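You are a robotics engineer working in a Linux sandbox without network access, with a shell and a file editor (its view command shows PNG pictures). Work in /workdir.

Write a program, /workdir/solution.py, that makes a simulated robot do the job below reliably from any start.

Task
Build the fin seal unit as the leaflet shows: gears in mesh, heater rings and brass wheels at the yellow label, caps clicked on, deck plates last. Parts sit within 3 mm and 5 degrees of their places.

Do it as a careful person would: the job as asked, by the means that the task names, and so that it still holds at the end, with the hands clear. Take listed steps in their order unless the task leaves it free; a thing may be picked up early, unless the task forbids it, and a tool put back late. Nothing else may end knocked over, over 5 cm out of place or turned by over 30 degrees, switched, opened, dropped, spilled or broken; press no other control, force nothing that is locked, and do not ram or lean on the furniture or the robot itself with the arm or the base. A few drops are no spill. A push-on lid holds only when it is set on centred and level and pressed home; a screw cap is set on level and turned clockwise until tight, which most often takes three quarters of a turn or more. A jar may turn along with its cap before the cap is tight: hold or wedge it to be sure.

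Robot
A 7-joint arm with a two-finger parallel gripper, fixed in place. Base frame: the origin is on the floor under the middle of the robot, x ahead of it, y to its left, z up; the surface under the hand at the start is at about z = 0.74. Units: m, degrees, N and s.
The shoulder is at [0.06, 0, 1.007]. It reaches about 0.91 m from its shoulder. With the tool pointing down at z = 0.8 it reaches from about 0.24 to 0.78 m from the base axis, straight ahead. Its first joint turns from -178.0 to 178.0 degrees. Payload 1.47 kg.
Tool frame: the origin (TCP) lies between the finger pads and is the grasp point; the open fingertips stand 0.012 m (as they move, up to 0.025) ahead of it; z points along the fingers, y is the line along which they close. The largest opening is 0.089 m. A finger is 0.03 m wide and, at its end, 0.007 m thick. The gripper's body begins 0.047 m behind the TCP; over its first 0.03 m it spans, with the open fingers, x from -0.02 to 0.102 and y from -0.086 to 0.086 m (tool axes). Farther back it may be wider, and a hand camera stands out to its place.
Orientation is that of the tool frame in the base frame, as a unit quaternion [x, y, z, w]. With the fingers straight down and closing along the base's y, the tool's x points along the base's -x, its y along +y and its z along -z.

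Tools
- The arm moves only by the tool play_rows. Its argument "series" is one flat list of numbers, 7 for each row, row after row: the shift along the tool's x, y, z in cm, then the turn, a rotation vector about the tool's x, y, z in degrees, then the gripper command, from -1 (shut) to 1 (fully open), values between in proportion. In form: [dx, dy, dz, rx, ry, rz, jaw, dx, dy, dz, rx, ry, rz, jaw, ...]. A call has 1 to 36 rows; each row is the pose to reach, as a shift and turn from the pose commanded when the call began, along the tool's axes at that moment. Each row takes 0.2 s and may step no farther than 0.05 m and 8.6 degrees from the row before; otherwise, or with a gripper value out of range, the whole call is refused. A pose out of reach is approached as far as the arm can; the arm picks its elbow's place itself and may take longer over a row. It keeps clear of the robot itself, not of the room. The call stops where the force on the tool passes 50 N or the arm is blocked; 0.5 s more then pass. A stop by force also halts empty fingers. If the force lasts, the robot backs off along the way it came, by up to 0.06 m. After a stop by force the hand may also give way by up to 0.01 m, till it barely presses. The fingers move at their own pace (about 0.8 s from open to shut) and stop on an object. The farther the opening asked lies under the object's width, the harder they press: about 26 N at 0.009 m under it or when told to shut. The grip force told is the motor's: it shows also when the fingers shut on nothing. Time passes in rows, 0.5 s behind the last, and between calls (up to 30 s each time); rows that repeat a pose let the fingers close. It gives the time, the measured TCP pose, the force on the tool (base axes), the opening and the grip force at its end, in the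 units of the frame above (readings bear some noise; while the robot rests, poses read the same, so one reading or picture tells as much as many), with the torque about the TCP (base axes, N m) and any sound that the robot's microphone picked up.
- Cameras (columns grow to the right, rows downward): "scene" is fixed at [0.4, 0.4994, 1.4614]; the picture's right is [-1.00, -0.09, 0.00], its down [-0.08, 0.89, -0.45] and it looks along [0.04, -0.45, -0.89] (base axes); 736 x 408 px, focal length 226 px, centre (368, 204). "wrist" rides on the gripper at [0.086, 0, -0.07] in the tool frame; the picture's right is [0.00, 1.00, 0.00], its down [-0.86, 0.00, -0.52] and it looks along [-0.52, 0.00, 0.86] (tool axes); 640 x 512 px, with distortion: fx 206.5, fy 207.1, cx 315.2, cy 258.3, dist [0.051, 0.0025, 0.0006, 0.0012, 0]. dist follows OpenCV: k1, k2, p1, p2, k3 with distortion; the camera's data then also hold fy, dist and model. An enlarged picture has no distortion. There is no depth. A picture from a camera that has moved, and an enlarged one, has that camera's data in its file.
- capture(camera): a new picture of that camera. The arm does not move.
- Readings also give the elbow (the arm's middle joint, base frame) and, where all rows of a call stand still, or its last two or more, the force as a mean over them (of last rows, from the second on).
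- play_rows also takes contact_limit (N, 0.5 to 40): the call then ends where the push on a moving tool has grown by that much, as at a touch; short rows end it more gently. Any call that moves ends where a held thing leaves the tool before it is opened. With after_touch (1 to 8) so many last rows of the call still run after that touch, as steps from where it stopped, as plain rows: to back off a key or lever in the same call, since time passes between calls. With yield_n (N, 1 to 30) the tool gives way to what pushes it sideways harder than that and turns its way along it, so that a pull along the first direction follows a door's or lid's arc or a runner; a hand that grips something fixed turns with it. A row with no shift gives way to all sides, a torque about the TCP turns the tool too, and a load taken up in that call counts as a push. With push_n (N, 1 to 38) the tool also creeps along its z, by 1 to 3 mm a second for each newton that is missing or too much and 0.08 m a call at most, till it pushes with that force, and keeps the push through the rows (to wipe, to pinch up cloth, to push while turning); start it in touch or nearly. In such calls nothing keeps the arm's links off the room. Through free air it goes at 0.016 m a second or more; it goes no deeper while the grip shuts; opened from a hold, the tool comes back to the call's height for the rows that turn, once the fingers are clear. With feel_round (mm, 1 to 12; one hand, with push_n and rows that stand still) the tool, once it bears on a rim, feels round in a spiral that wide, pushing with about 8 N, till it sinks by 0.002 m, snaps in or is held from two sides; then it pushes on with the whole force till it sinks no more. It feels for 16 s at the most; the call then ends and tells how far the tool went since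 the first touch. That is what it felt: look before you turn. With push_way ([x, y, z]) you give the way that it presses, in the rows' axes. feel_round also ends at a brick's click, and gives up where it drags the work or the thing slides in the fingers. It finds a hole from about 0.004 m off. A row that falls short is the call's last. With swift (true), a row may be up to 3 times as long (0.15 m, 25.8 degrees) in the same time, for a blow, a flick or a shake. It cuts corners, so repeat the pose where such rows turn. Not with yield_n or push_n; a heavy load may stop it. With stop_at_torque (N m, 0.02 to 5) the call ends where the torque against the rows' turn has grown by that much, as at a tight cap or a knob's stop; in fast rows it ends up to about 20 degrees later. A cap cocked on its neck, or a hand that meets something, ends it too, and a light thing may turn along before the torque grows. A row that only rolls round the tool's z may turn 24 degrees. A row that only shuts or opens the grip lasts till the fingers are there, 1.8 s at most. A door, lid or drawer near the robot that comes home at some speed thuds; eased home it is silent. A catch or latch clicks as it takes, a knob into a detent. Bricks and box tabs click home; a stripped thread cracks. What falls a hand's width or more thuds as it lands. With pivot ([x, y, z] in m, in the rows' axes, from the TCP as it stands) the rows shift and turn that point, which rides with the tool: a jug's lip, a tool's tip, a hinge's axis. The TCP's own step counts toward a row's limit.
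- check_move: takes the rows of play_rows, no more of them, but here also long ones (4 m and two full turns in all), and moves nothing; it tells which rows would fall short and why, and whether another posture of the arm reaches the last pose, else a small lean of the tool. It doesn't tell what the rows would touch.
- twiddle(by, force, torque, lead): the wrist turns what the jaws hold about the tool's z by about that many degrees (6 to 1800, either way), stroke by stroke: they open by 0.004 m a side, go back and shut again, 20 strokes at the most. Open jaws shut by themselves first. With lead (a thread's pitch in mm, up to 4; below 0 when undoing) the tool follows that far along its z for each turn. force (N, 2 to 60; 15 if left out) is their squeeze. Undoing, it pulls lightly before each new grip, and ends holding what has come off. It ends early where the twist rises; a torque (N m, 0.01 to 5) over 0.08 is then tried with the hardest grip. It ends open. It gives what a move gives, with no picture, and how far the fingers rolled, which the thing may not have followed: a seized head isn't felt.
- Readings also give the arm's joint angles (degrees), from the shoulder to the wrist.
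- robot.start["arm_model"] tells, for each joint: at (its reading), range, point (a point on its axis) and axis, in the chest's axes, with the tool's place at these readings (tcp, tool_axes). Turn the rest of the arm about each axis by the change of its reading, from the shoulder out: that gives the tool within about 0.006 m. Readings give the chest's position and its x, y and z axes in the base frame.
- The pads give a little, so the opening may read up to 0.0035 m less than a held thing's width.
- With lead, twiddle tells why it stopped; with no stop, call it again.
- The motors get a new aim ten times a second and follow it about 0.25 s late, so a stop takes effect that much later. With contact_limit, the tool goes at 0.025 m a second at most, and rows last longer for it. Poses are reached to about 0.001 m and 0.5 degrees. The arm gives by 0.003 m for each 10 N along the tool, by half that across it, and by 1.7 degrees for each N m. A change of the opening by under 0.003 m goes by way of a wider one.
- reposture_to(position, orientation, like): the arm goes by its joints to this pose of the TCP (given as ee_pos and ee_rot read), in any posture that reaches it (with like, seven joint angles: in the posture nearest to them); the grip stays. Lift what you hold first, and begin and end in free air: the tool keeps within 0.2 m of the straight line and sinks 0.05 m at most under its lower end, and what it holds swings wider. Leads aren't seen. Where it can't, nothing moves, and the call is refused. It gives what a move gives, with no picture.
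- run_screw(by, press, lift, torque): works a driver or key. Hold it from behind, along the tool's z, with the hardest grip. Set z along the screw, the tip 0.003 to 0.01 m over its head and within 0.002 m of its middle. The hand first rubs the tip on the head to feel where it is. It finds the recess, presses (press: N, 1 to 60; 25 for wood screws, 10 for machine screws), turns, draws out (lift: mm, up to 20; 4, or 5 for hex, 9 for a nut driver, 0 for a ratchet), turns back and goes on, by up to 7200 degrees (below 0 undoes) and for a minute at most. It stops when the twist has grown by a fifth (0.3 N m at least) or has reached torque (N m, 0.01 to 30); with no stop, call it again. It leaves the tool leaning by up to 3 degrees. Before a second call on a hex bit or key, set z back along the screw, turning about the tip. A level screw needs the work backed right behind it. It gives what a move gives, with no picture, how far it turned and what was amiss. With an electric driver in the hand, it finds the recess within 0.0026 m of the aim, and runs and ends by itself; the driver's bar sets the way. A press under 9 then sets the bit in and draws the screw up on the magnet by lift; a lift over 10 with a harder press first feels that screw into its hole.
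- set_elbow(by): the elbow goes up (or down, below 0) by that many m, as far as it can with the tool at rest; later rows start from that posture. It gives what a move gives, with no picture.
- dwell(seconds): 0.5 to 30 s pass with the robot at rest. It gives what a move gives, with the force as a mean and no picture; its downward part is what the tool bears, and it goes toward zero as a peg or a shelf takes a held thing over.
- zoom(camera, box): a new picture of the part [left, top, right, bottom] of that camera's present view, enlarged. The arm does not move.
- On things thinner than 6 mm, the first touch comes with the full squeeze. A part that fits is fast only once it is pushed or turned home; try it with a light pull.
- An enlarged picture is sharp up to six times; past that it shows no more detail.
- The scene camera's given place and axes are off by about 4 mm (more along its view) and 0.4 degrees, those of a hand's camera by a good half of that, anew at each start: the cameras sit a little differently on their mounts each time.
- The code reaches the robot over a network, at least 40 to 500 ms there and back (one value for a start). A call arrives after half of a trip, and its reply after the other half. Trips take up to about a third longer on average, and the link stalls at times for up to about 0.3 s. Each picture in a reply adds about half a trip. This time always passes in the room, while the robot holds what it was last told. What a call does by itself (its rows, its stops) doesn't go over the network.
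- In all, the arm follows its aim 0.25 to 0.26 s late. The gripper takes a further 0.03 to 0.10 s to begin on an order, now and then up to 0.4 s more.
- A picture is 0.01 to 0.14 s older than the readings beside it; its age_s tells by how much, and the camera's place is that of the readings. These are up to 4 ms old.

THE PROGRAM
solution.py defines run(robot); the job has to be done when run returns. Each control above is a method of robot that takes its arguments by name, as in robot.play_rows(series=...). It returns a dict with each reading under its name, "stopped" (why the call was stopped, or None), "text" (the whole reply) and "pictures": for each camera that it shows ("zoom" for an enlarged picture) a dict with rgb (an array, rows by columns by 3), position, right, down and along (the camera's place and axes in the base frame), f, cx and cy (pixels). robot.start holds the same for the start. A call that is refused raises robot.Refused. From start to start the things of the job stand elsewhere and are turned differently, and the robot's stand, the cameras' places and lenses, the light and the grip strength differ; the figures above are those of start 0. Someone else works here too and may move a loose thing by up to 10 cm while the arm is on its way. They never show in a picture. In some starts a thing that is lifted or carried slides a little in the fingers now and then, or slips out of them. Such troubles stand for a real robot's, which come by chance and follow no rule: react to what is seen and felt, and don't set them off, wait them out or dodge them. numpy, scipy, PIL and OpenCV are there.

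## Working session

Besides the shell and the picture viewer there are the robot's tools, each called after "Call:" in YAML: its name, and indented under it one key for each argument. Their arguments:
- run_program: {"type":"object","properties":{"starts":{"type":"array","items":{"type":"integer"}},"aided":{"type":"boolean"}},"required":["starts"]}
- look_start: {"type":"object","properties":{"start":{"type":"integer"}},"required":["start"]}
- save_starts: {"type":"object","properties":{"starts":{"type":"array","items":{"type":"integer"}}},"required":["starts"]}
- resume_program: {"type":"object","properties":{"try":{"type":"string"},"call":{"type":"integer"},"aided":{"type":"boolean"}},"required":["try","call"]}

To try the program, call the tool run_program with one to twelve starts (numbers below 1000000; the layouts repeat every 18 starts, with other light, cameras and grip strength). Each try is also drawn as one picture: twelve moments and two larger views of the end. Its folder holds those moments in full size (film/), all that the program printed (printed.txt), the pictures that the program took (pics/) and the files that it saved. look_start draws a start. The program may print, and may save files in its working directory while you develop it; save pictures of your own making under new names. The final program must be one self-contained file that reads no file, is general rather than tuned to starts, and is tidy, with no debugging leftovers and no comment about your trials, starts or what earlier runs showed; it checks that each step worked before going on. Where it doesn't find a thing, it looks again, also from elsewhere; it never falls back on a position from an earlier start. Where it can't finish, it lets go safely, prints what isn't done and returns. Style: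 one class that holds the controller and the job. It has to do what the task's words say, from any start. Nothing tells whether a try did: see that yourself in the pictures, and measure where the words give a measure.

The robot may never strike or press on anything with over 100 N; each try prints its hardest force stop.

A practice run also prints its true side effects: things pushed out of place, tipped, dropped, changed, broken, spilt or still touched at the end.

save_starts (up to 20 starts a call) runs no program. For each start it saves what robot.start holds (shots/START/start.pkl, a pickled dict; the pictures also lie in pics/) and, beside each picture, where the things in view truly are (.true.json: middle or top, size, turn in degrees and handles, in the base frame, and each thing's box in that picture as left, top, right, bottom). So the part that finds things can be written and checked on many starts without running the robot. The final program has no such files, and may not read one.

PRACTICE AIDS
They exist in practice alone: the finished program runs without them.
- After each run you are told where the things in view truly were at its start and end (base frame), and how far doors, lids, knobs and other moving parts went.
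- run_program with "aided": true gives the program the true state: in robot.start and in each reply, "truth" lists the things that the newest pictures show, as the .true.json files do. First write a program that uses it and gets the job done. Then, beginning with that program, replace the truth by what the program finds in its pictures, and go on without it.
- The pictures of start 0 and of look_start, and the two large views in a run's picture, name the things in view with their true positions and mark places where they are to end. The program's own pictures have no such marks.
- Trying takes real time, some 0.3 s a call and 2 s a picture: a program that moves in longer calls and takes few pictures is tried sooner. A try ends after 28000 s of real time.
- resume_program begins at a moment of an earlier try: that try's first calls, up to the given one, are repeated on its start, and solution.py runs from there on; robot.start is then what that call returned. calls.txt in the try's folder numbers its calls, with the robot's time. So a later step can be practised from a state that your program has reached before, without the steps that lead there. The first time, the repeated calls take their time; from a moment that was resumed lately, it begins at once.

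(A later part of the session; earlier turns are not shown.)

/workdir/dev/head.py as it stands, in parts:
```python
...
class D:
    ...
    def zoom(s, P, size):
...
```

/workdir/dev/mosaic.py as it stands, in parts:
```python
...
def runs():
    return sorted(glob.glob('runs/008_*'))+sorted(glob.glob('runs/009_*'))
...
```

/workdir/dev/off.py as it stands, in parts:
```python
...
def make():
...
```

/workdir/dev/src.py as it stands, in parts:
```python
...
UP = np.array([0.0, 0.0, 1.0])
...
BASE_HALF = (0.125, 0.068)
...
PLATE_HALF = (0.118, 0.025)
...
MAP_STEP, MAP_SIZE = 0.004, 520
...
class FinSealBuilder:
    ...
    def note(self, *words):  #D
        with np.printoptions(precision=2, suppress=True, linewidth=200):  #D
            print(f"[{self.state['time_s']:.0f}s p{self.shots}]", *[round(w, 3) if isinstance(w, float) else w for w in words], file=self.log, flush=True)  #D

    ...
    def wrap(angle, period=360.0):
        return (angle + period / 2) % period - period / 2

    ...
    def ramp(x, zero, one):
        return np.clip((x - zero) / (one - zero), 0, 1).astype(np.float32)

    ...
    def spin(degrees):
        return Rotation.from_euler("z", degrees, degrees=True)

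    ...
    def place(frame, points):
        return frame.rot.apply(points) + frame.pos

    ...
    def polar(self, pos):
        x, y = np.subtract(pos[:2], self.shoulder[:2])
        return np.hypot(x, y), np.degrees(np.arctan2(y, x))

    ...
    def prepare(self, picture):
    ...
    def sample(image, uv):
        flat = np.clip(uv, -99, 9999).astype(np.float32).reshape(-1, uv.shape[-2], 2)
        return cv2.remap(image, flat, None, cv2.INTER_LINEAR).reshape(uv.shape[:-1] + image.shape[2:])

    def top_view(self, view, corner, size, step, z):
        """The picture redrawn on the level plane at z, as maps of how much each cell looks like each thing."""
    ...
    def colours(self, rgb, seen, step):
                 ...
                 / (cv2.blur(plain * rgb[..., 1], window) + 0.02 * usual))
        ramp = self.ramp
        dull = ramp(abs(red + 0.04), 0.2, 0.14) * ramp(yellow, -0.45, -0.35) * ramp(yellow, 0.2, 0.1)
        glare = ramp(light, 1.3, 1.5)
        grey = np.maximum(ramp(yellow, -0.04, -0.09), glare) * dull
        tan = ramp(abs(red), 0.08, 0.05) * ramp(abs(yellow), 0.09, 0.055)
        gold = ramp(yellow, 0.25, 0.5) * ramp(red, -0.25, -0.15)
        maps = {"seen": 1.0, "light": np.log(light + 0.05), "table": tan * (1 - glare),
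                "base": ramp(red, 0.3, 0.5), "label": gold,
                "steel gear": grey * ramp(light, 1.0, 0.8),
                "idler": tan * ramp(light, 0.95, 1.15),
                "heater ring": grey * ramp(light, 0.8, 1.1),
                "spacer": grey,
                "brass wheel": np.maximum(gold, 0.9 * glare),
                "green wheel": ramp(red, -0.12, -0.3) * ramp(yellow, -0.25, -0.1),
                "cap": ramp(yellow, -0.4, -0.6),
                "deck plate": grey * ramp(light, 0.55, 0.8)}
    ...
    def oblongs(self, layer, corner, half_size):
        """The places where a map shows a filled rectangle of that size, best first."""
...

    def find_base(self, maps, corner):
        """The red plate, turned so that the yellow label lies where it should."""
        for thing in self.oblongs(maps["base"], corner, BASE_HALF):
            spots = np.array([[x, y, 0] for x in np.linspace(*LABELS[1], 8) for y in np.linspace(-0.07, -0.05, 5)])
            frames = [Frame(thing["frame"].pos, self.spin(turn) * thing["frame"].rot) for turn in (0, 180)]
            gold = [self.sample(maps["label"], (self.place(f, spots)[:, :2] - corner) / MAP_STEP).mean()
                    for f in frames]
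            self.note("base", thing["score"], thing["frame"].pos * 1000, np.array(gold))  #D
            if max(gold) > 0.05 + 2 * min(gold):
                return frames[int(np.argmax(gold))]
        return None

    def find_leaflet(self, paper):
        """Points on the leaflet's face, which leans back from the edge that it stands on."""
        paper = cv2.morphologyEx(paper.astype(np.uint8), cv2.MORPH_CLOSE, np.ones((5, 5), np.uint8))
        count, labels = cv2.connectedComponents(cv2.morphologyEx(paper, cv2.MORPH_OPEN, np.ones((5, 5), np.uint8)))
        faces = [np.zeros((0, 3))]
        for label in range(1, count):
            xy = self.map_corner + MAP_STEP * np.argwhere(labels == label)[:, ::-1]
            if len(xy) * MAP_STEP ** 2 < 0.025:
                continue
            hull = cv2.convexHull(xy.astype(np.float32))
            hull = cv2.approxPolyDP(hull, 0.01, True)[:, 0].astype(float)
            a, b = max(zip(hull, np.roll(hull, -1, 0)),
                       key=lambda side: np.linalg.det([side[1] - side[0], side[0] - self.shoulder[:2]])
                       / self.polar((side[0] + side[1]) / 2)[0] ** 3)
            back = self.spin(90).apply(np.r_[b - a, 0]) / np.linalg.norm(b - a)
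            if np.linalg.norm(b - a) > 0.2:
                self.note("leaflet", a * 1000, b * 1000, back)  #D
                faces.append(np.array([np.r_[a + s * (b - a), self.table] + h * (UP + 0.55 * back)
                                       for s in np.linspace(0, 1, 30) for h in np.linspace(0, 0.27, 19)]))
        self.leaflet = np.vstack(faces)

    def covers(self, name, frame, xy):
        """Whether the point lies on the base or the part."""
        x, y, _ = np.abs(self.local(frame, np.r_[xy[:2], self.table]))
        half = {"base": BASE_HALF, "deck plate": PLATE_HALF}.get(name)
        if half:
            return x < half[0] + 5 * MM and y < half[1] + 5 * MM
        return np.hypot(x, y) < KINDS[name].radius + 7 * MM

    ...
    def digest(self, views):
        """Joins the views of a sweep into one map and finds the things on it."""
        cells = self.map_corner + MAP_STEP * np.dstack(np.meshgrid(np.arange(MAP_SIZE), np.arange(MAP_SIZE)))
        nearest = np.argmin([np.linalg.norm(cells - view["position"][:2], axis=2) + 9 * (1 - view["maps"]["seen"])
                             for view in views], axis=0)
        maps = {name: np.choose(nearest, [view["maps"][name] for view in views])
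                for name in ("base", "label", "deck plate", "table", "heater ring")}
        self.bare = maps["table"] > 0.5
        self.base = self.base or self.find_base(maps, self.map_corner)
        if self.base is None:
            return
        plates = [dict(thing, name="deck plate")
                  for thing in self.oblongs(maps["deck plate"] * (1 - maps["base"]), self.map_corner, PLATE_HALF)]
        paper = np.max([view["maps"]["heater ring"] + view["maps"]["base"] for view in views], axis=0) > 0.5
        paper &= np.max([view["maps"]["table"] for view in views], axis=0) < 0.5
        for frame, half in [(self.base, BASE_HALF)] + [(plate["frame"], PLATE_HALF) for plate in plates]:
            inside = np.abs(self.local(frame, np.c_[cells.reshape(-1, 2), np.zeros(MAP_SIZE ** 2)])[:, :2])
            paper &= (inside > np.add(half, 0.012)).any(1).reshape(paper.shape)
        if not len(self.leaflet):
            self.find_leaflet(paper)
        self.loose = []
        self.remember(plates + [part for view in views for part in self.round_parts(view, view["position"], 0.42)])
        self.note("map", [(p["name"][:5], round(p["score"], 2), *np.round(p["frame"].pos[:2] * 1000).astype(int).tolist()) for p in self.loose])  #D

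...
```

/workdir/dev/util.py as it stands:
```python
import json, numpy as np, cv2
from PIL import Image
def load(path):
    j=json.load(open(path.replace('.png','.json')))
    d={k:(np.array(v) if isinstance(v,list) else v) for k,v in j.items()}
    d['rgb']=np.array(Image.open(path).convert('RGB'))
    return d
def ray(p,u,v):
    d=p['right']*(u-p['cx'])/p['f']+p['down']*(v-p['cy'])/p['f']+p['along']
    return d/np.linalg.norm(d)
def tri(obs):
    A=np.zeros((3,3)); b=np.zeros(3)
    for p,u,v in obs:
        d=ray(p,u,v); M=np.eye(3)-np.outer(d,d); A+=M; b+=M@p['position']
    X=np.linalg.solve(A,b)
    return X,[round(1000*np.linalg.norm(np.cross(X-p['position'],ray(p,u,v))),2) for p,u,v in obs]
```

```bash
        """Of the frames, each moved by each shift, the one whose edges fit the picture best."""
        blur = max(0.7, 0.35 * MM * self.scale(view, frames[0]))
        slopes = cv2.GaussianBlur(view["slopes"], (0, 0), blur)
        best = (-1, None)
        for frame in frames:
            edges = self.visible(view, name, frame)
            if len(edges) < 12:
                continue
            _, normals = self.normals(view, frame, edges)
            uv = self.project(view, self.place(frame, edges[:, :3]) + shifts[:, None])
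            across = self.strength(slopes, uv, normals)
            along = self.strength(slopes, uv, normals[:, ::-1] * [-1, 1])
            scores = ((across - along) / (across + along + 0.02)).mean(1)
            if scores.max() > best[0]:
                best = scores.max(), Frame(frame.pos + shifts[scores.argmax()], frame.rot)
        if best[1] is None:
            raise Trouble(f"the {name} is out of view")
        return best[1]

    def fit(self, views, name, frame, freedom, ranges, calibrate=False):
        """Fits a thing's edges to the pictures; gives its frame and the share of edges that agree.

        freedom holds how far it may shift (m) along and turn (degrees) about its own axes;
        ranges holds how far from each edge the picture is searched, round by round.
        """
        spread = np.r_[freedom[:3], np.radians(freedom[3:]), [0.006] * 3 * calibrate, [0.004] * 3 * calibrate]
        shown = [self.visible(view, name, frame) for view in views]
        if sum(map(len, shown)) < 12:
            return frame, 0.0
        mount, x = self.mount, np.zeros(len(spread))

        def unpack(x):
            x = x * spread
            moved = self.chain(frame, Frame(x[:3], Rotation.from_rotvec(x[3:6])))
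            return moved, mount + x[6:] if calibrate else mount

        def misses(x, matches):
            moved, seat = unpack(x)
            return np.concatenate([((self.project(view, self.place(moved, edges[:, :3]), seat) - uv) * n).sum(1)
                                   for view, edges, (uv, n, _) in zip(views, shown, matches)])

        for reach in ranges:
            moved, self.mount = unpack(x)
            matches = [self.nearest_edges(view, moved, edges, reach) for view, edges in zip(views, shown)]
            clear = np.concatenate([match[2] for match in matches])
            noise = np.concatenate([np.full(len(edges), 0.3 + 0.12 * reach * self.scale(view, moved))
                                    for view, edges in zip(views, shown)])
            for _ in range(4):
                miss = misses(x, matches)
                slope = np.array([misses(x + 1e-3 * e, matches) - miss for e in np.eye(len(x))]).T / 1e-3
                weight = clear / (noise ** 2 + miss ** 2) / 4
                x -= np.linalg.solve(slope.T * weight @ slope + np.eye(len(x)), slope.T * weight @ miss + x)
        moved, self.mount = unpack(x)
        return moved, float((clear & (np.abs(misses(x, matches)) < 2 * noise)).mean())

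    def nearest_edges(self, view, frame, edges, reach):
        """For each point of a model's edges, the picture's edge beside it and whether there is one."""
        uv, normals = self.normals(view, frame, edges)
        span = max(2.0, reach * self.scale(view, frame))
        steps = np.arange(-span - 0.5, span + 0.75, 0.5)
        across = self.strength(view["slopes"], uv + steps[:, None, None] * normals, normals)
        peaks = (across[1:-1] >= across[2:]) & (across[1:-1] > across[:-2])
        rating = np.sqrt(across[1:-1]) * peaks * np.exp(-(steps[1:-1, None] / span) ** 2)
        at, each = rating.argmax(0) + 1, np.arange(len(uv))
        before, peak, after = (across[at + i, each] for i in (-1, 0, 1))
        offset = steps[at] + np.clip(0.25 * (before - after) / np.minimum(before - 2 * peak + after, -1e-9), -0.5, 0.5)
        found = uv + offset[:, None] * normals
        along = self.strength(view["slopes"], found, normals[:, ::-1] * [-1, 1])
        return found, normals, (rating.max(0) > 0) & (peak > 0.012) & (peak > 1.5 * along)

    @staticmethod
    def grid(reach, step):
        span = np.arange(-reach, reach + step / 2, step)
        return np.array([[x, y, 0] for x in span for y in span])

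    def measure(self, view, name, frame):
        """The exact frame of a level part that lies within a few millimetres of the given one."""
        kind = KINDS[name]
        if name == "deck plate":
            turns = np.add.outer([0, 180], np.arange(-2.5, 2.6, 0.5)).ravel()
            shifts = self.grid(8 * MM, 0.8 * MM)
        else:
            turns = np.arange(9) * 40 / kind.teeth if kind.teeth else [0]
            shifts = self.grid(5 * MM, 0.5 * MM)
        frame = self.best_match(view, name, [Frame(frame.pos, self.spin(t) * frame.rot) for t in turns], shifts)
        turn = 3.0 if len(turns) > 1 else 0.0
        return self.fit([view], name, frame, (2 * MM, 2 * MM, 0, 0, 0, turn), (1.0 * MM, 0.7 * MM, 0.5 * MM))

    def span(self, name, frame, margin):
        """Points round a thing, for a picture that takes it in."""
        if name == "base":
            points = np.array([[x * BASE_HALF[0], y * BASE_HALF[1], z] for x in (-1, 1) for y in (-1, 1)
                               for z in (0, POST_TOP)])
        else:
            points = self.outline(name)
            points = np.vstack([points, points * [1, 1, 0]])
        outward = points * [1, 1, 0] / np.linalg.norm(points[:, :2], axis=1, keepdims=True)
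        return self.place(frame, points + margin * outward)

    def overlook(self, point, heading, tilt, distance):
        """The pose from which the hand's camera sees the point well above the fingers."""
        rot = self.downward(heading, tilt)
        sight = self.eye_axes.T @ [0, -0.34, 0.94]
        return self.in_reach(Frame(point - rot.apply(self.eye + distance * sight), rot))

    def calibrate(self):
        """Views the base from all sides: gives its frame, the table's height and the camera's seat."""
        views, bearing = [], self.polar(self.base.pos)[1]
        for turn, tilt in ((140, 0), (70, 28), (0, 0), (-70, 28), (-140, 0)):
            self.travel(self.overlook(self.base.pos + 0.04 * UP, bearing + turn, tilt, 0.27))
            views.append(self.look(self.span("base", self.base, 0.015), 290, "cal"))
        turned = [Frame(self.base.pos, self.spin(t) * self.base.rot) for t in np.arange(-3, 3.1, 0.5)]
        frame = self.best_match(views[2], "base", turned, self.grid(12 * MM, MM))
        for ranges in ((6, 6, 4), (3, 2, 1.5, 1, 1)):
            frame, share = self.fit(views, "base", frame, (0.01, 0.01, 0.01, 0, 0, 3), np.multiply(ranges, MM), True)
        self.note("calibrated", share, frame.pos * 1000, self.yaw(frame.rot), np.degrees(self.mount[:3]), self.mount[3:] * 1000)  #D
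        if share < 0.5:
            raise Trouble("the base could not be measured")
        self.base, self.table = frame, frame.pos[2]

    # ---------------------------------------------------------------- picking

    def seat(self, slot):
        return self.chain(self.base, Frame(np.r_[slot.xy, slot.z], self.spin(slot.turn)))

    def grasp(self, name, frame, heading, tilt=0.0):
        """The tool's pose for taking the part, the fingertips' lowest corner just over its floor."""
        kind, lean = KINDS[name], np.radians(tilt)
        point = self.place(frame, [0, np.mean(RAIL_Y) if name == "deck plate" else 0, 0])
        tip = point + (kind.floor + 2.5 * MM + 0.015 * np.sin(lean)) * UP
        if tilt:
            tip += self.spin(heading).apply([0.0105 * np.cos(lean), 0, 0])
        rot = self.downward(heading, tilt)
        return Frame(tip - self.fingertip(kind.grip) * rot.apply(UP), rot)

    def raised(self, tool):
        return Frame(np.r_[tool.pos[:2], self.table + TRAVEL_HEIGHT], tool.rot)

    def rate(self, tool, opening, obstacles):
        """How good a pose is to come down to: room for the hand, then an easy posture."""
        lack = min(self.spare_reach(tool), self.spare_reach(self.raised(tool)), 0)
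        turn = abs(self.wrist_turn(tool))
        return (min(self.clearance(tool, opening, obstacles), 0.008) + 30 * lack - (turn > WRIST_TURN)
                - 1e-5 * abs(turn - 90) - 3e-6 * abs(self.wrist_turn(tool) - self.wrist_turn(self.aim)))

    def choose_grasp(self, part):
        """The heading and tilt for taking a part; the hand leans only for what lies far out."""
        name, frame = part["name"], part["frame"]
        bearing = self.polar(frame.pos)[1]
        if name == "deck plate":
            ways = [(self.yaw(frame.rot) + turn, 0) for turn in (0, 180)]
        else:
            ways = [(bearing + turn, 0) for turn in range(-160, 161, 10)]
            ways += [(bearing + turn, tilt) for turn in range(-30, 31, 10) for tilt in (20, 30, 40, 50)]
        obstacles, opening = self.obstacles(part), KINDS[name].grip + 0.012
        rating = [self.rate(self.grasp(name, frame, *way), opening, obstacles) - 0.007 * (way[1] > 0)
                  - 1e-5 * abs(way[1] - 35) for way in ways]
        self.note("grasp way", np.array(ways[int(np.argmax(rating))]) - [bearing, 0], "rating", 1000 * max(rating), "r", self.polar(frame.pos)[0])  #D
        return ways[int(np.argmax(rating))]

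    def sight(self, name, frame, half):
        """Looks round a place; gives the part of that kind that lies nearest to it, if any."""
        view = self.look(self.place(frame, self.circle(0, 0, 0.01, half)[:, :3]), 400, "sight")
        found = self.round_parts(view, frame.pos, half)
        if name == "deck plate":
            corner, size = frame.pos[:2] - 0.24, int(0.48 / MAP_STEP)
            maps = self.top_view(view, corner, size, MAP_STEP, self.table + 0.01)
            found += [dict(thing, name=name) for thing in self.oblongs(maps[name], corner, PLATE_HALF)]
        self.loose = [part for part in self.loose if part["frame"] is not frame]
        self.remember(found)
        same = [part for part in self.loose if part["name"] == name and any(part is f for f in found)]
        self.note("sight", [(p["name"][:5], round(p["score"], 2)) for p in found])  #D
        return min(same, key=lambda part: np.linalg.norm(part["frame"].pos - frame.pos), default=None)

    def pick(self, part):
        """Takes the part from the table and lifts it; gives the tilt that this needed."""
        name, kind = part["name"], KINDS[part["name"]]
        self.opening = FULL_OPENING
        way = self.choose_grasp(part)
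        self.travel(self.in_reach(self.raised(self.grasp(name, part["frame"], *way))))
        part = self.sight(name, part["frame"], 0.16 if name == "deck plate" else 0.12)
        if part is None:
            raise Trouble(f"the {name} is not where it was seen")
        if name == "deck plate":
            view = self.look(self.span(name, part["frame"], 0.012), 400, "part")
            part["frame"], share = self.measure(view, name, part["frame"])
        way = self.choose_grasp(part)
        tool = self.grasp(name, part["frame"], *way)
        self.travel(self.raised(tool))
        self.opening = kind.grip + 0.012
        if not self.line(Frame(tool.pos + 0.04 * UP, tool.rot), contact_limit=8):
            raise Trouble(f"something stands over the {name}")
        view = self.look(self.span(name, part["frame"], 0.01), 400, "part")
        frame, share = self.measure(view, name, part["frame"])
        self.note("measured", name, share, frame.pos * 1000, self.yaw(frame.rot), "moved", (frame.pos - part["frame"].pos) * 1000)  #D
        if share < 0.3:
            raise Trouble(f"the {name} is not where it was seen")
        part["frame"] = frame
        heading = way[0] + (self.wrap(self.yaw(frame.rot) - way[0], 180) if name == "deck plate" else 0)
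        tool = self.grasp(name, frame, heading, way[1])
        self.settle(Frame(tool.pos + 0.022 * UP, tool.rot), 0.6 * MM, contact_limit=8)
        if not self.rise(tool.pos[2] - self.measured().pos[2], contact_limit=6):
            raise Trouble(f"the fingers met something beside the {name}")
        self.set_fingers(0.0)
        self.note("gripped", self.state["width"], self.state["grasp_force"], self.state["wrist_force"], self.state["moment"], self.local(self.measured(), tool.pos) * 1000)  #D
        if abs(self.state["width"] - kind.grip + MM) > 3 * MM:
            raise Trouble(f"the {name} is not between the fingers")
        hold = self.chain(self.invert(self.measured()), frame)
        hold.pos[1] = self.chain(self.invert(tool), frame).pos[1]
        self.held = name, hold
        self.loose = [other for other in self.loose if other is not part]
        self.look(self.span(name, frame, 0.008), 400, "grip")  #D
        return way[1]

    # ---------------------------------------------------------------- putting down

    def free_spot(self):
        """A bare place on the table, well within reach, for the part in the hand."""
        name, hold = self.held
        room = cv2.distanceTransform(self.bare.astype(np.uint8), cv2.DIST_L2, 3) * MAP_STEP
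        obstacles, turn = self.obstacles(), self.wrist_turn(self.aim)
        tilt = np.degrees(np.arcsin(self.aim.rot.apply([1, 0, 0])[2]))
        here, best = self.polar(self.aim.pos)[1], (-np.inf, None)
        for radius, bearing in itertools.product(np.arange(0.46, 0.68, 0.02), here + np.arange(-60, 61, 2.5)):
            spot = self.around(radius, bearing, self.table)
            col, row = ((spot[:2] - self.map_corner) / MAP_STEP).astype(int)
            gap = min(room[row, col], np.linalg.norm(obstacles[:, :2] - spot[:2], axis=1).min()) - KINDS[name].radius
            if gap > 0.01:
                rot = self.downward(bearing + turn, tilt)
                tool = Frame(spot - rot.apply(hold.pos), rot)
                rating = (min(gap, 0.04) + min(self.clearance(tool, KINDS[name].grip + 0.012, obstacles), 0.02)
                          - 0.02 * np.linalg.norm(tool.pos[:2] - self.aim.pos[:2]))
                if rating > best[0]:
                    best = rating, tool
        if best[1] is None:
            raise Trouble("there is no free place on the table")
        return best[1]

    def put_down(self):
        """Lays the part in the hand on a free place; gives it as a loose part."""
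        name, hold = self.held
        tool = self.free_spot()
        self.travel(self.raised(tool))
        self.line(Frame(tool.pos - 3 * MM * UP, tool.rot), contact_limit=4)
        frame = self.chain(self.measured(), hold)
        self.note("put down", frame.pos * 1000, self.state["joint angles"])  #D
        self.let_go()
        part = {"name": name, "frame": self.flat(frame.pos, self.yaw(frame.rot)), "score": 1.0}
        self.loose.append(part)
        return part

    def let_go(self):
        self.set_fingers(KINDS[self.held[0]].grip + 0.008)
        self.held = None
        self.rise(self.table + TRAVEL_HEIGHT - self.aim.pos[2])

    # ---------------------------------------------------------------- fitting

    def tool_for(self, goal):
        """The tool's pose that brings the part in the hand to the goal."""
        return self.chain(goal, self.invert(self.held[1]))

    def choose_turn(self, slot):
        """Of the turns at which the part fits its place, the one that leaves the hand most room."""
        kind = KINDS[slot.name]
        turns = [0] if slot.name == "deck plate" else np.arange(0, 360, 360 / (kind.teeth or 45))
        obstacles, seat = self.obstacles(slot), self.seat(slot)
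        rating = [self.rate(self.tool_for(Frame(seat.pos, self.spin(t) * seat.rot)), kind.grip + 0.008, obstacles)
                  for t in turns]
        self.note("place rating", 1000 * max(rating))  #D
        return turns[int(np.argmax(rating))]

    def check_base(self):
        view = self.look(self.span("base", self.base, 0.01), 230, "base")
        frame, share = self.fit([view], "base", self.base, (3 * MM, 3 * MM, 0, 0, 0, 2), (2 * MM, MM, MM))
        self.note("base", share, self.local(self.base, frame.pos) * 1000, self.yaw(frame.rot) - self.yaw(self.base.rot))  #D

    def check_hold(self):
        name, hold = self.held
        expected = self.chain(self.measured(), hold)
        view = self.look(self.span(name, expected, 0.008), 400, "hold")
        turn = 3.0 if KINDS[name].teeth else 0.3 if name == "deck plate" else 0
        frame, share = self.fit([view], name, expected, (2 * MM, 2 * MM, 0, 0, 0, turn), (1.5 * MM, MM, 0.7 * MM, 0.5 * MM))
        self.note("hold", share, (self.local(self.measured(), frame.pos) - hold.pos) * 1000, self.yaw(frame.rot) - self.yaw(expected.rot), "w", self.state["width"])  #D

    def install(self, slot):
        turn = self.choose_turn(slot)
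        seat = self.seat(slot)
        goal = Frame(seat.pos, self.spin(turn) * seat.rot)
        tool = self.tool_for(goal)
        self.travel(self.raised(tool))
        self.check_base()
        top = {"idler": STUB_TOP, "deck plate": PIN_TOP}.get(slot.name, SHAFT_TOP)
        over = Frame(tool.pos + (top - slot.z + 5 * MM) * UP, tool.rot)
        self.line(over, contact_limit=8)
        self.settle(over)
        self.check_hold()
        self.note("over", self.local(self.measured(), over.pos) * 1000, self.wrist_turn(tool), self.state["joint angles"])  #D
        limit = 30 if slot.name == "cap" else 8
        for _ in range(8):
            left = self.measured().pos[2] - tool.pos[2]
            free = self.rise(-min(left + 4 * MM, 0.015), contact_limit=limit)
            self.note("  down", self.local(tool, self.measured().pos) * 1000, self.state["wrist_force"], self.state["moment"], {k: v for k, v in self.state.items() if "sound" in k or "heard" in k})  #D
            if not free or left < 0.011:
                break
        if slot.name == "cap":  #D
            self.note(self.state["text"])  #D
        self.let_go()
        self.done.append(slot)
        self.look(self.span(slot.name, seat, 0.03), 400, "after")  #D

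    # ---------------------------------------------------------------- the job

    def build(self):
        self.survey(1, 0.57)
        self.calibrate()
        for slot in SLOTS:
            self.note("==", slot)  #D
            try:
                part = max((p for p in self.loose if p["name"] == slot.name), key=lambda p: p["score"])
                while self.pick(part):
                    part = self.put_down()
                self.install(slot)
            except Trouble as trouble:
                print(slot.name, trouble)
                return


def run(robot):
    FinSealBuilder(robot).build()
E
cat > dev/build.py <<'E'
import sys,re
s=open('/workdir/dev/src.py').read()
if len(sys.argv)>1 and sys.argv[1]=='final':
    s=''.join(l for l in s.splitlines(True) if not l.rstrip().endswith('#D'))
    s=re.sub(r'\n{3,}(?=    )','\n\n',s)
open('/workdir/solution.py','w').write(s)
E
cat > dev/off.py <<'E'
import sys,glob,pickle,time,json,os,io; sys.path.insert(0,'/workdir/dev')
from src import *
import src
from PIL import Image
class Fake:
    def __init__(s): s.start=pickle.load(open('/workdir/shots/0/start.pkl','rb'))
def make():
    cwd=os.getcwd(); os.chdir('/tmp'); b=FinSealBuilder(Fake()); os.chdir(cwd); b.log=sys.stdout; return b
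def view(b,f):
    d=pickle.load(open(f,'rb')); b.mount=d['mount'].copy(); b.table=d['table']; b.base=d['base'] and Frame(*d['base'])
    b.state=dict(b.state,ee_pos=d['tool'][0],ee_rot=d['tool'][1].as_quat(),width=d['width'])
    b.held=d.get('held') and (d['held'][0],Frame(*d['held'][1]))
    v=b.prepare(d['picture']); v['raw']=d['picture']['rgb']; return v
def draw(b,v,name,frame,gain=1):
    im=np.clip(v['raw'].astype(float)*gain,0,255).astype(np.uint8).copy(); e=b.visible(v,name,frame)
    for u in b.project(v,b.place(frame,e[:,:3])): cv2.circle(im,(int(round(u[0])),int(round(u[1]))),1,(0,255,0),-1)
    return im
def sheet(ims,out,cols=4,sc=0.6):
    w,h=int(640*sc),int(512*sc); rows=(len(ims)+cols-1)//cols; S=np.zeros((h*rows,w*cols,3),np.uint8)
    for i,im in enumerate(ims):
        t=None
        if isinstance(im,tuple): im,t=im
        k=min(w/im.shape[1],h/im.shape[0]); im=cv2.resize(im,None,fx=k,fy=k,interpolation=cv2.INTER_AREA)[:h,:w].copy()
        if t: cv2.putText(im,str(t),(3,13),0,0.45,(255,255,0),1)
        S[(i//cols)*h:(i//cols)*h+im.shape[0],(i%cols)*w:(i%cols)*w+im.shape[1]]=im
    Image.fromarray(S).save(out)
E
cat > dev/e2.py <<'E'
from off import *
from util import load
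from mosaic import runs
ims=[]
for k,r in enumerate(runs()):
    b=make(); b.log=io.StringIO(); V=[b.prepare(load(f)) for f in sorted(glob.glob(r+'/pics/*zoom.png'))]
    t=time.time()
    for v in V: v['maps']=b.top_view(v,b.map_corner,MAP_SIZE,MAP_STEP,0.748)
    b.digest(V)
    T=json.load(open(r+'/truth.json')); tb=[o for o in T[0] if o['name']=='fin seal base'][0]
    print(k,np.round((b.base.pos[:2]-tb['centre'][:2])*1000),round(b.wrap(b.yaw(b.base.rot)-tb['yaw'])),' '.join(n[:2]+':'+','.join(str(int(p['score']*10)) for p in b.loose if p['name']==n) for n in KINDS),len(b.leaflet)//570,round(time.time()-t,1))
    im=np.array(Image.open(f'pics/m{k:02d}.png'))
    for p in b.obstacles(): cv2.circle(im,(int(849-(p[1]+0.75)/0.002),int(559-(p[0]+0.1)/0.002)),1,(0,255,0),-1)
    ims.append(im[:400])
S=np.vstack([np.hstack(ims[i:i+3]) for i in range(0,18,3)]); Image.fromarray(cv2.resize(S,None,fx=.6,fy=.6,interpolation=cv2.INTER_AREA)).save('pics/a.png')
E
python3 dev/e2.py 2>&1 | tail -30
```

```text
0 [-3.  2.] 0 st:9,9,9,9 id:7 he:9,9,3 sp:9,9,4,4 br:9,9 gr:9,9 ca:9,9,9,9 de:9,8,5,5,5,4,4,4 1 14.2
1 [ 0. -2.] 0 st:9,9,9,9 id:7 he:9,9 sp:9,9,4,4,3 br:9,9 gr:9,9 ca:9,9,9,9 de:8,8,4,4,4,4,4,4 0 17.0
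2 [ 3. -2.] 2 st:9,9,9,9 id:7 he:9,9,3 sp:9,9,4,4 br:9,9 gr:9,9 ca:9,9,9,9 de:8,8,4,4,4 0 19.7
3 [-1. -2.] 0 st:10,9,9,9 id:7 he:9,9,4 sp:9,9,4,3 br:9,9 gr:9,9 ca:9,9,9,4 de:8,8,4,4,4 0 19.3
4 [ 6. -3.] 0 st:10,9,9,9 id:7 he:9,9 sp:9,9,4,4,4 br:9,9 gr:9,9 ca:9,9,9 de:8,8,5,4,4,4 1 20.0
5 [-1. -0.] 2 st:9,9,9,9 id:6 he:9,9,3 sp:9,9,4 br:9,9 gr:9,9 ca:9,9,9,9 de:9,8,5,5,4,4,4 0 18.9
6 [0. 2.] 2 st:9,9,9,9 id:6 he:9,9,4 sp:9,9,4,3 br:9,9 gr:9,9 ca:9,9,9,9 de:9,8,4,4,4,4 0 19.6
7 [-2.  4.] 2 st:9,9,9,9 id:7 he:9,9,3 sp:9,9,4,4 br:9,9 gr:9,9 ca:9,9,9,9 de:8,8,5,4,4,4,4 0 19.0
8 [16. -1.] -1 st:10,9,9,9 id:6 he:9,9 sp:9,9,4,4,3 br:9,9 gr:9,9 ca:9,9,9,9 de:9,8,4,4,4,4 0 18.9
9 [-1. -1.] 0 st:9,9,9,9 id:6 he:9,9 sp:9,9,4,3 br:9,9 gr:9,9 ca:9,9,9,9 de:9,8,5 0 16.4
10 [-3.  4.] 0 st:9,9,9,9 id:8 he:9,9,3 sp:9,9,4,4 br:9,9 gr:9,9 ca:9,9,9,9 de:9,8,5,5,5,4,4,4 1 14.7
Traceback (most recent call last):
  File "/workdir/dev/e2.py", line 11, in <module>
    print(k,np.round((b.base.pos[:2]-tb['centre'][:2])*1000),round(b.wrap(b.yaw(b.base.rot)-tb['yaw'])),' '.join(n[:2]+':'+','.join(str(int(p['score']*10)) for p in b.loose if p['name']==n) for n in KINDS),len(b.leaflet)//570,round(time.time()-t,1))
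                      ^^^^^^^^^^
AttributeError: 'NoneType' object has no attribute 'pos'
```

View /workdir/pics/a.png

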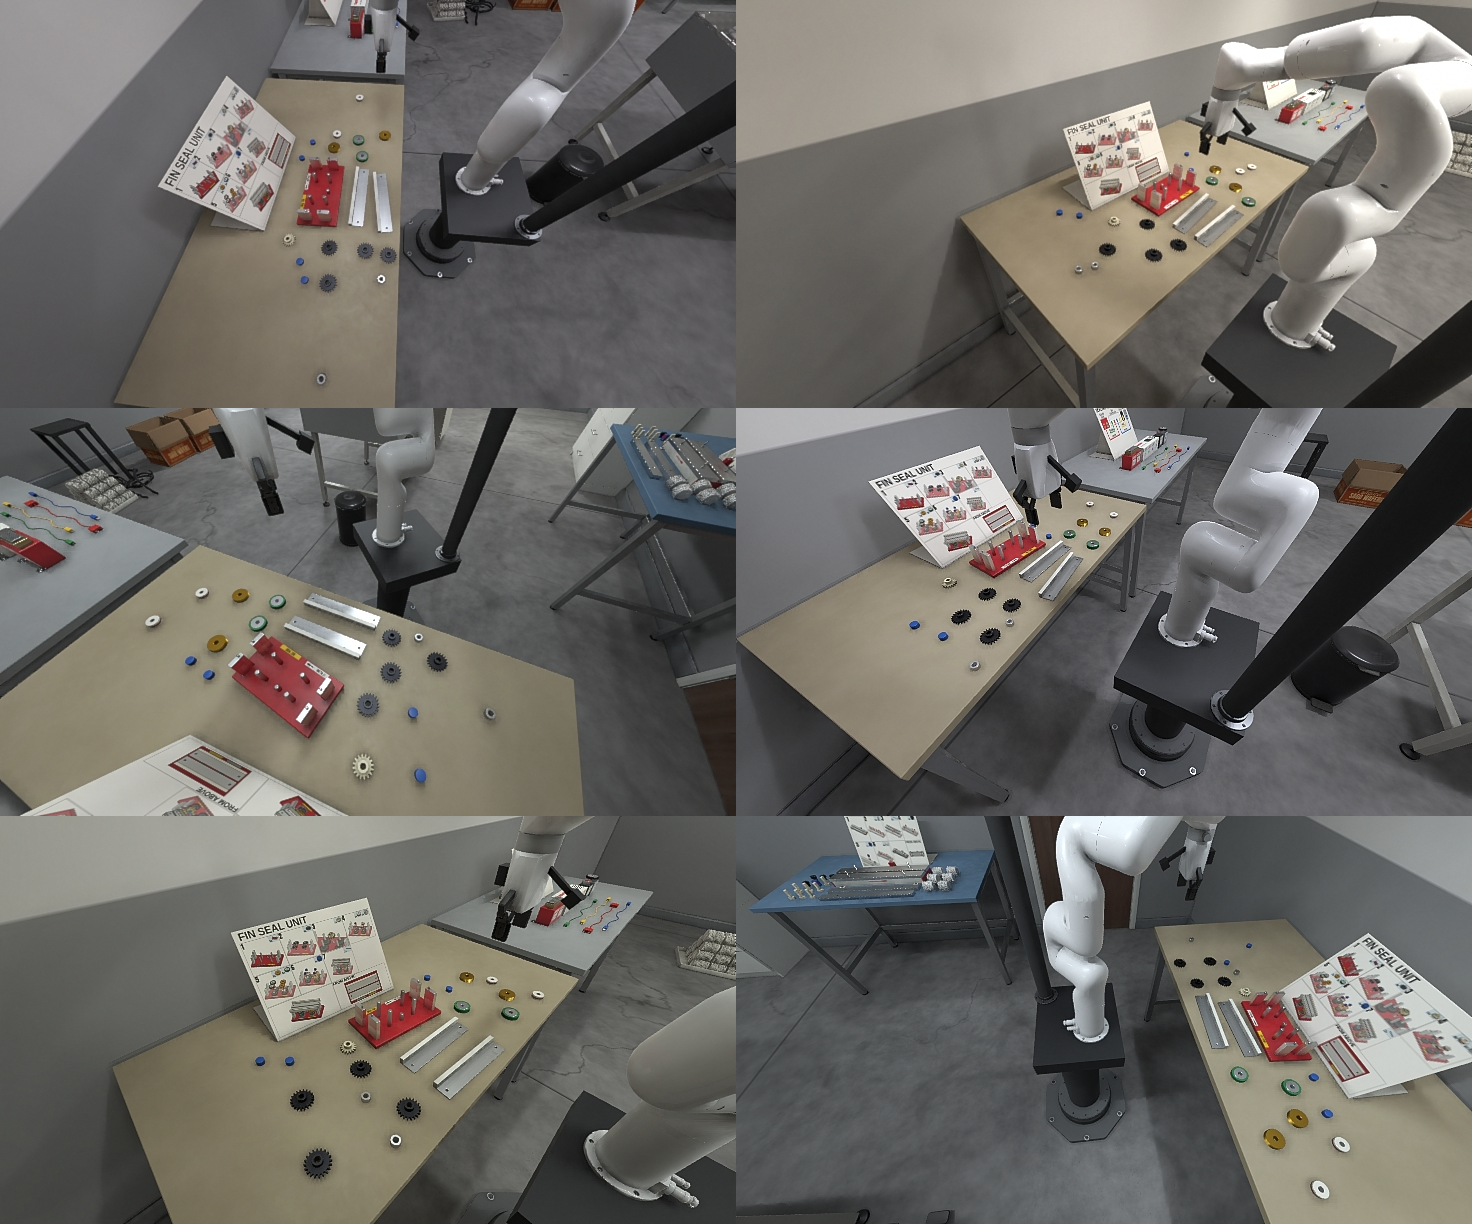

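```bash
cd /workdir; cat > dev/e3.py <<'E'
from off import *
from util import load
from mosaic import runs
ims=[]
for k in (8,11,1):
    r=runs()[k]
    b=make(); V=[b.prepare(load(f)) for f in sorted(glob.glob(r+'/pics/*zoom.png'))]
    for v in V: v['maps']=b.top_view(v,b.map_corner,MAP_SIZE,MAP_STEP,0.748)
    T=json.load(open(r+'/truth.json')); print([[o['centre'] for o in L if o['name']=='fin seal base'] for L in T])
    cells = b.map_corner + MAP_STEP * np.dstack(np.meshgrid(np.arange(MAP_SIZE), np.arange(MAP_SIZE)))
    nearest = np.argmin([np.linalg.norm(cells - v["position"][:2], axis=2) + 9 * (1 - v["maps"]["seen"]) for v in V], axis=0)
    maps = {name: np.choose(nearest, [v["maps"][name] for v in V]) for name in ("base", "label", "deck plate", "table", "heater ring")}
    t=time.time(); b.find_base(maps,b.map_corner); print(time.time()-t)
    paper = np.max([v["maps"]["heater ring"] + v["maps"]["base"] for v in V], axis=0) > 0.5
    paper &= np.max([v["maps"]["table"] for v in V], axis=0) < 0.5
    ims.append(np.vstack([np.dstack([maps['base'],maps['label'],maps['deck plate']])[60:460,300:],np.dstack([paper,maps['table'],paper*0])[60:460,300:]]))
Image.fromarray((np.hstack(ims)*255).astype(np.uint8)).resize((990,1200)).save('pics/a.png')
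E
python3 dev/e3.py 2>&1 | tail
```

```text
[[[0.648, -0.035, 0.783]], [[0.648, -0.035, 0.783]], [[0.648, -0.035, 0.783]], [[0.648, -0.035, 0.783]], [[0.648, -0.035, 0.783]], [[0.648, -0.035, 0.783]]]
[0s p0] base 0.662 [664.2 -36.1 740. ] [0.   0.14]
4.148705959320068
[[[0.622, -0.109, 0.783]], [[0.622, -0.109, 0.783]], [[0.622, -0.109, 0.783]], [[0.622, -0.109, 0.783]], [[0.622, -0.109, 0.783]], [[0.622, -0.109, 0.783]]]
[0s p0] base 0.542 [ 636.2 -108.1  740. ] [0.   0.03]
4.187419652938843
[[[0.6, -0.05, 0.783]], [[0.6, -0.05, 0.783]], [[0.6, -0.05, 0.783]], [[0.6, -0.05, 0.783]], [[0.6, -0.05, 0.783]], [[0.6, -0.05, 0.783]]]
[0s p0] base 0.551 [600.2 -52.1 740. ] [0.  0.3]
4.339959144592285
```

View /workdir/pics/a.png

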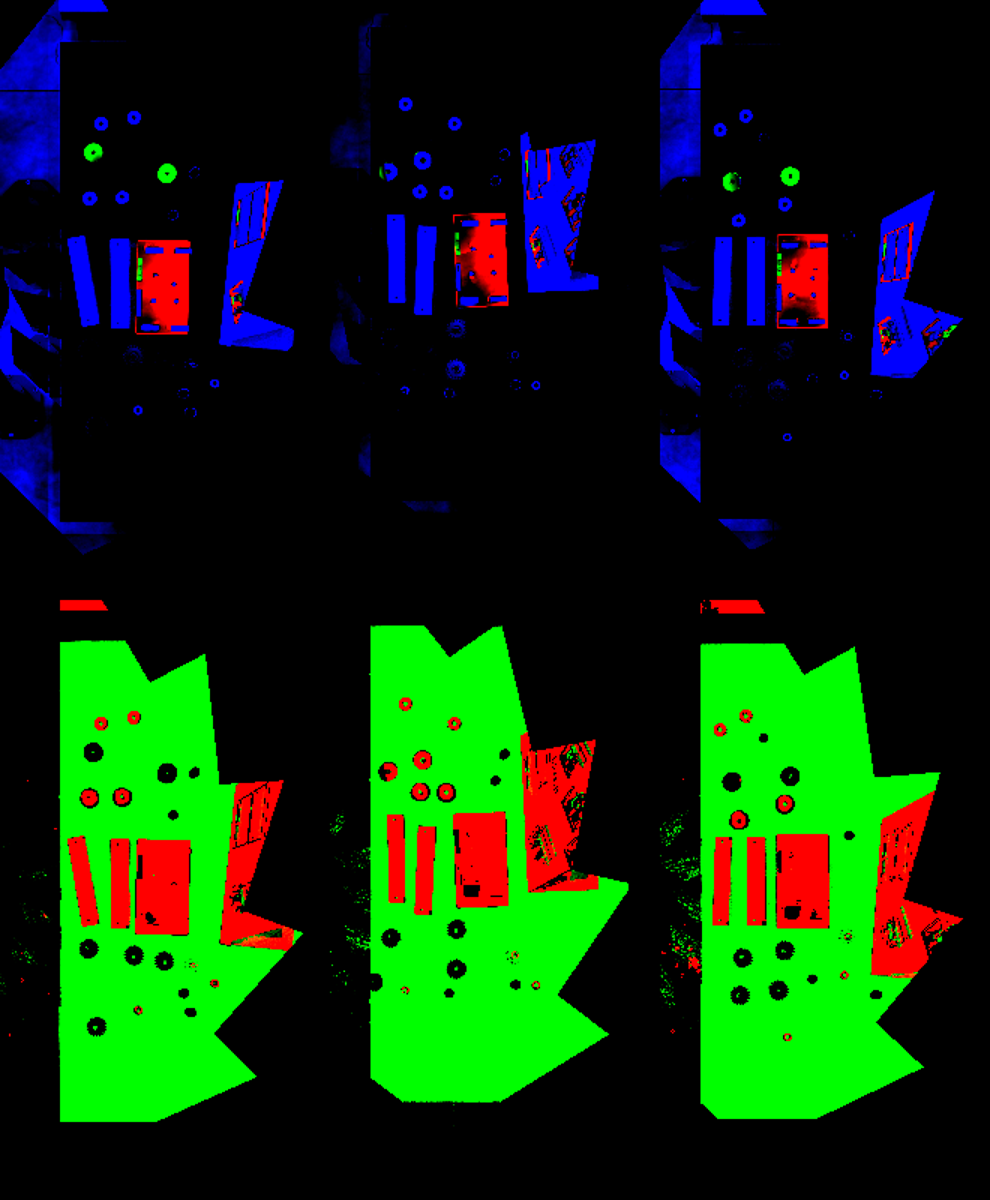

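```bash
cd /workdir; python3 - <<'E'
s=open('dev/src.py').read()
a=s.index('    def find_leaflet'); b=s.index('    def covers')
s=s[:a]+'''    def find_leaflet(self, paper):
        """Points on the leaflet's face, which leans back from the edge that it stands on."""
        block = np.ones((5, 5), np.uint8)
        paper = cv2.morphologyEx(cv2.morphologyEx(paper.astype(np.uint8), cv2.MORPH_CLOSE, block), cv2.MORPH_OPEN, block)
        sides = []
        for contour in cv2.findContours(paper, cv2.RETR_EXTERNAL, cv2.CHAIN_APPROX_NONE)[0]:
            if cv2.contourArea(contour) * MAP_STEP ** 2 > 0.015:
                hull = self.map_corner + MAP_STEP * cv2.approxPolyDP(cv2.convexHull(contour), 3, True)[:, 0]
                sides += [(a, b) for a, b in zip(hull, np.roll(hull, -1, 0)) if self.polar((a + b) / 2)[0] > 0.5]
        if sides:
            a, b = max(sides, key=lambda side: self.wrap(self.polar(side[0])[1] - self.polar(side[1])[1]))
            back = self.spin(90).apply(np.r_[b - a, 0]) / np.linalg.norm(b - a)
            self.note("leaflet", a * 1000, b * 1000, back)  #D
            self.leaflet = np.array([np.r_[a + s * (b - a), self.table] + h * (UP + 0.55 * back)
                                     for s in np.linspace(0, 1, 30) for h in np.linspace(0, 0.27, 19)])

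'''+s[b:]
a=s.index('        maps = {name: np.choose(nearest'); b=s.index('        for frame, half in [(self.base, BASE_HALF)]')
s=s[:a]+'''        ever = {name: np.max([view["maps"][name] for view in views], axis=0)
                for name in ("base", "label", "table", "heater ring")}
        self.bare = np.choose(nearest, [view["maps"]["table"] for view in views]) > 0.5
        self.base = self.base or self.find_base(np.maximum(ever["base"], ever["label"]) * (1 - ever["table"]),
                                                ever["label"])
        if self.base is None:
            return
        metal = np.choose(nearest, [view["maps"]["deck plate"] for view in views])
        plates = [dict(thing, name="deck plate") for thing in self.oblongs(metal, self.map_corner, PLATE_HALF)
                  if thing["score"] > 0.62]
        paper = (ever["heater ring"] + ever["base"] > 0.5) & (ever["table"] < 0.5)
'''+s[b:]
s=s.replace("def find_base(self, maps, corner):","def find_base(self, red, gold):").replace('self.oblongs(maps["base"], corner, BASE_HALF)','self.oblongs(red, self.map_corner, BASE_HALF)')
s=s.replace('''            gold = [self.sample(maps["label"], (self.place(f, spots)[:, :2] - corner) / MAP_STEP).mean()
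                    for f in frames]''','''            label = [self.sample(gold, (self.place(f, spots)[:, :2] - self.map_corner) / MAP_STEP).mean()
                     for f in frames]''').replace("np.array(gold))  #D","np.array(label))  #D").replace("max(gold) > 0.05 + 2 * min(gold)","max(label) > 0.05 + 2 * min(label)").replace("np.argmax(gold)","np.argmax(label)")
s=s.replace('"base": ramp(red, 0.3, 0.5)','"base": ramp(red, 0.1, 0.25) * (1 - gold)')
open('dev/src.py','w').write(s)
E
python3 dev/e2.py 2>&1 | tail -30
```

```text
0 [1. 2.] 0 st:9,9,9,9 id:7 he:9,9,3 sp:9,9,4,4 br:9,9 gr:9,9 ca:9,9,9,9 de:9,8 1 13.0
1 [ 0. -2.] 0 st:9,9,9,9 id:7 he:9,9 sp:9,9,4,4,3 br:9,9 gr:9,9 ca:9,9,9,9 de:8,8 1 12.7
2 [ 3. -2.] -1 st:9,9,9,9 id:7 he:9,9,3 sp:9,9,4,4 br:9,9 gr:9,9 ca:9,9,9,9 de:8,8 1 12.9
3 [-1. -2.] 0 st:10,9,9,9 id:7 he:9,9,4 sp:9,9,4,3 br:9,9 gr:9,9 ca:9,9,9,4 de:8,8 1 12.5
4 [ 2. -3.] 0 st:10,9,9,9 id:7 he:9,9 sp:9,9,4,4,4 br:9,9 gr:9,9 ca:9,9,9 de:8,8 1 12.8
5 [-1. -0.] 2 st:9,9,9,9 id:6 he:9,9,3 sp:9,9,4 br:9,9 gr:9,9 ca:9,9,9,9 de:9,8 1 13.0
6 [0. 2.] 2 st:9,9,9,9 id:6 he:9,9,4 sp:9,9,4,3 br:9,9 gr:9,9 ca:9,9,9,9 de:9,8 1 12.8
7 [-2.  4.] -1 st:9,9,9,9 id:7 he:9,9,3 sp:9,9,4,4 br:9,9 gr:9,9 ca:9,9,9,9 de:8,8 1 12.5
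8 [ 4. -1.] -1 st:10,9,9,9 id:6 he:9,9 sp:9,9,4,4,3 br:9,9 gr:9,9 ca:9,9,9,9 de:9,8 1 12.7
9 [-1. -1.] 0 st:9,9,9,9 id:6 he:9,9 sp:9,9,4,3 br:9,9 gr:9,9 ca:9,9,9,9 de:9,8 0 12.8
10 [-3.  4.] 0 st:9,9,9,9 id:8 he:9,9,3 sp:9,9,4,4 br:9,9 gr:9,9 ca:9,9,9,9 de:9,8 1 12.9
11 [-2.  1.] 0 st:9,9,9,5 id:7 he:9,9 sp:9,9,4,3 br:9,9 gr:9,9 ca:9,9,9,8 de:9,8 1 12.4
12 [-3.  3.] 0 st:10,9,9,9 id:8 he:9,9 sp:9,9,6,5,4 br:9,9 gr:9,9 ca:9,9,9 de:9,8 1 12.4
13 [ 4. -2.] 2 st:10,9,9,9 id:8 he:9,9 sp:9,9,4,3 br:9,9 gr:9,9 ca:9,9,9,3 de:9,9 1 12.6
14 [ 1. -2.] 0 st:9,9,9,9 id:7 he:9,9 sp:9,9,4 br:9,9 gr:9,9 ca:9,9,9,9 de:9,8 1 13.1
15 [ 3. -1.] -1 st:10,10,9,9 id:7 he:9,9,3 sp:9,9,4,3,3 br:9,9 gr:9,9 ca:9,9,9,9 de:8,8 1 12.6
16 [-1.  2.] 1 st:10,9,9,9 id:7 he:9 sp:9,9,4,4,4 br:9,9 gr:9,9 ca:9,9,9,9 de:9,8 1 12.6
17 [ 2. -0.] 2 st:9,9,9,9 id:7 he:9,9 sp:9,9,4 br:9,9 gr:9,9 ca:9,9,9,9 de:8,8 1 12.7
```

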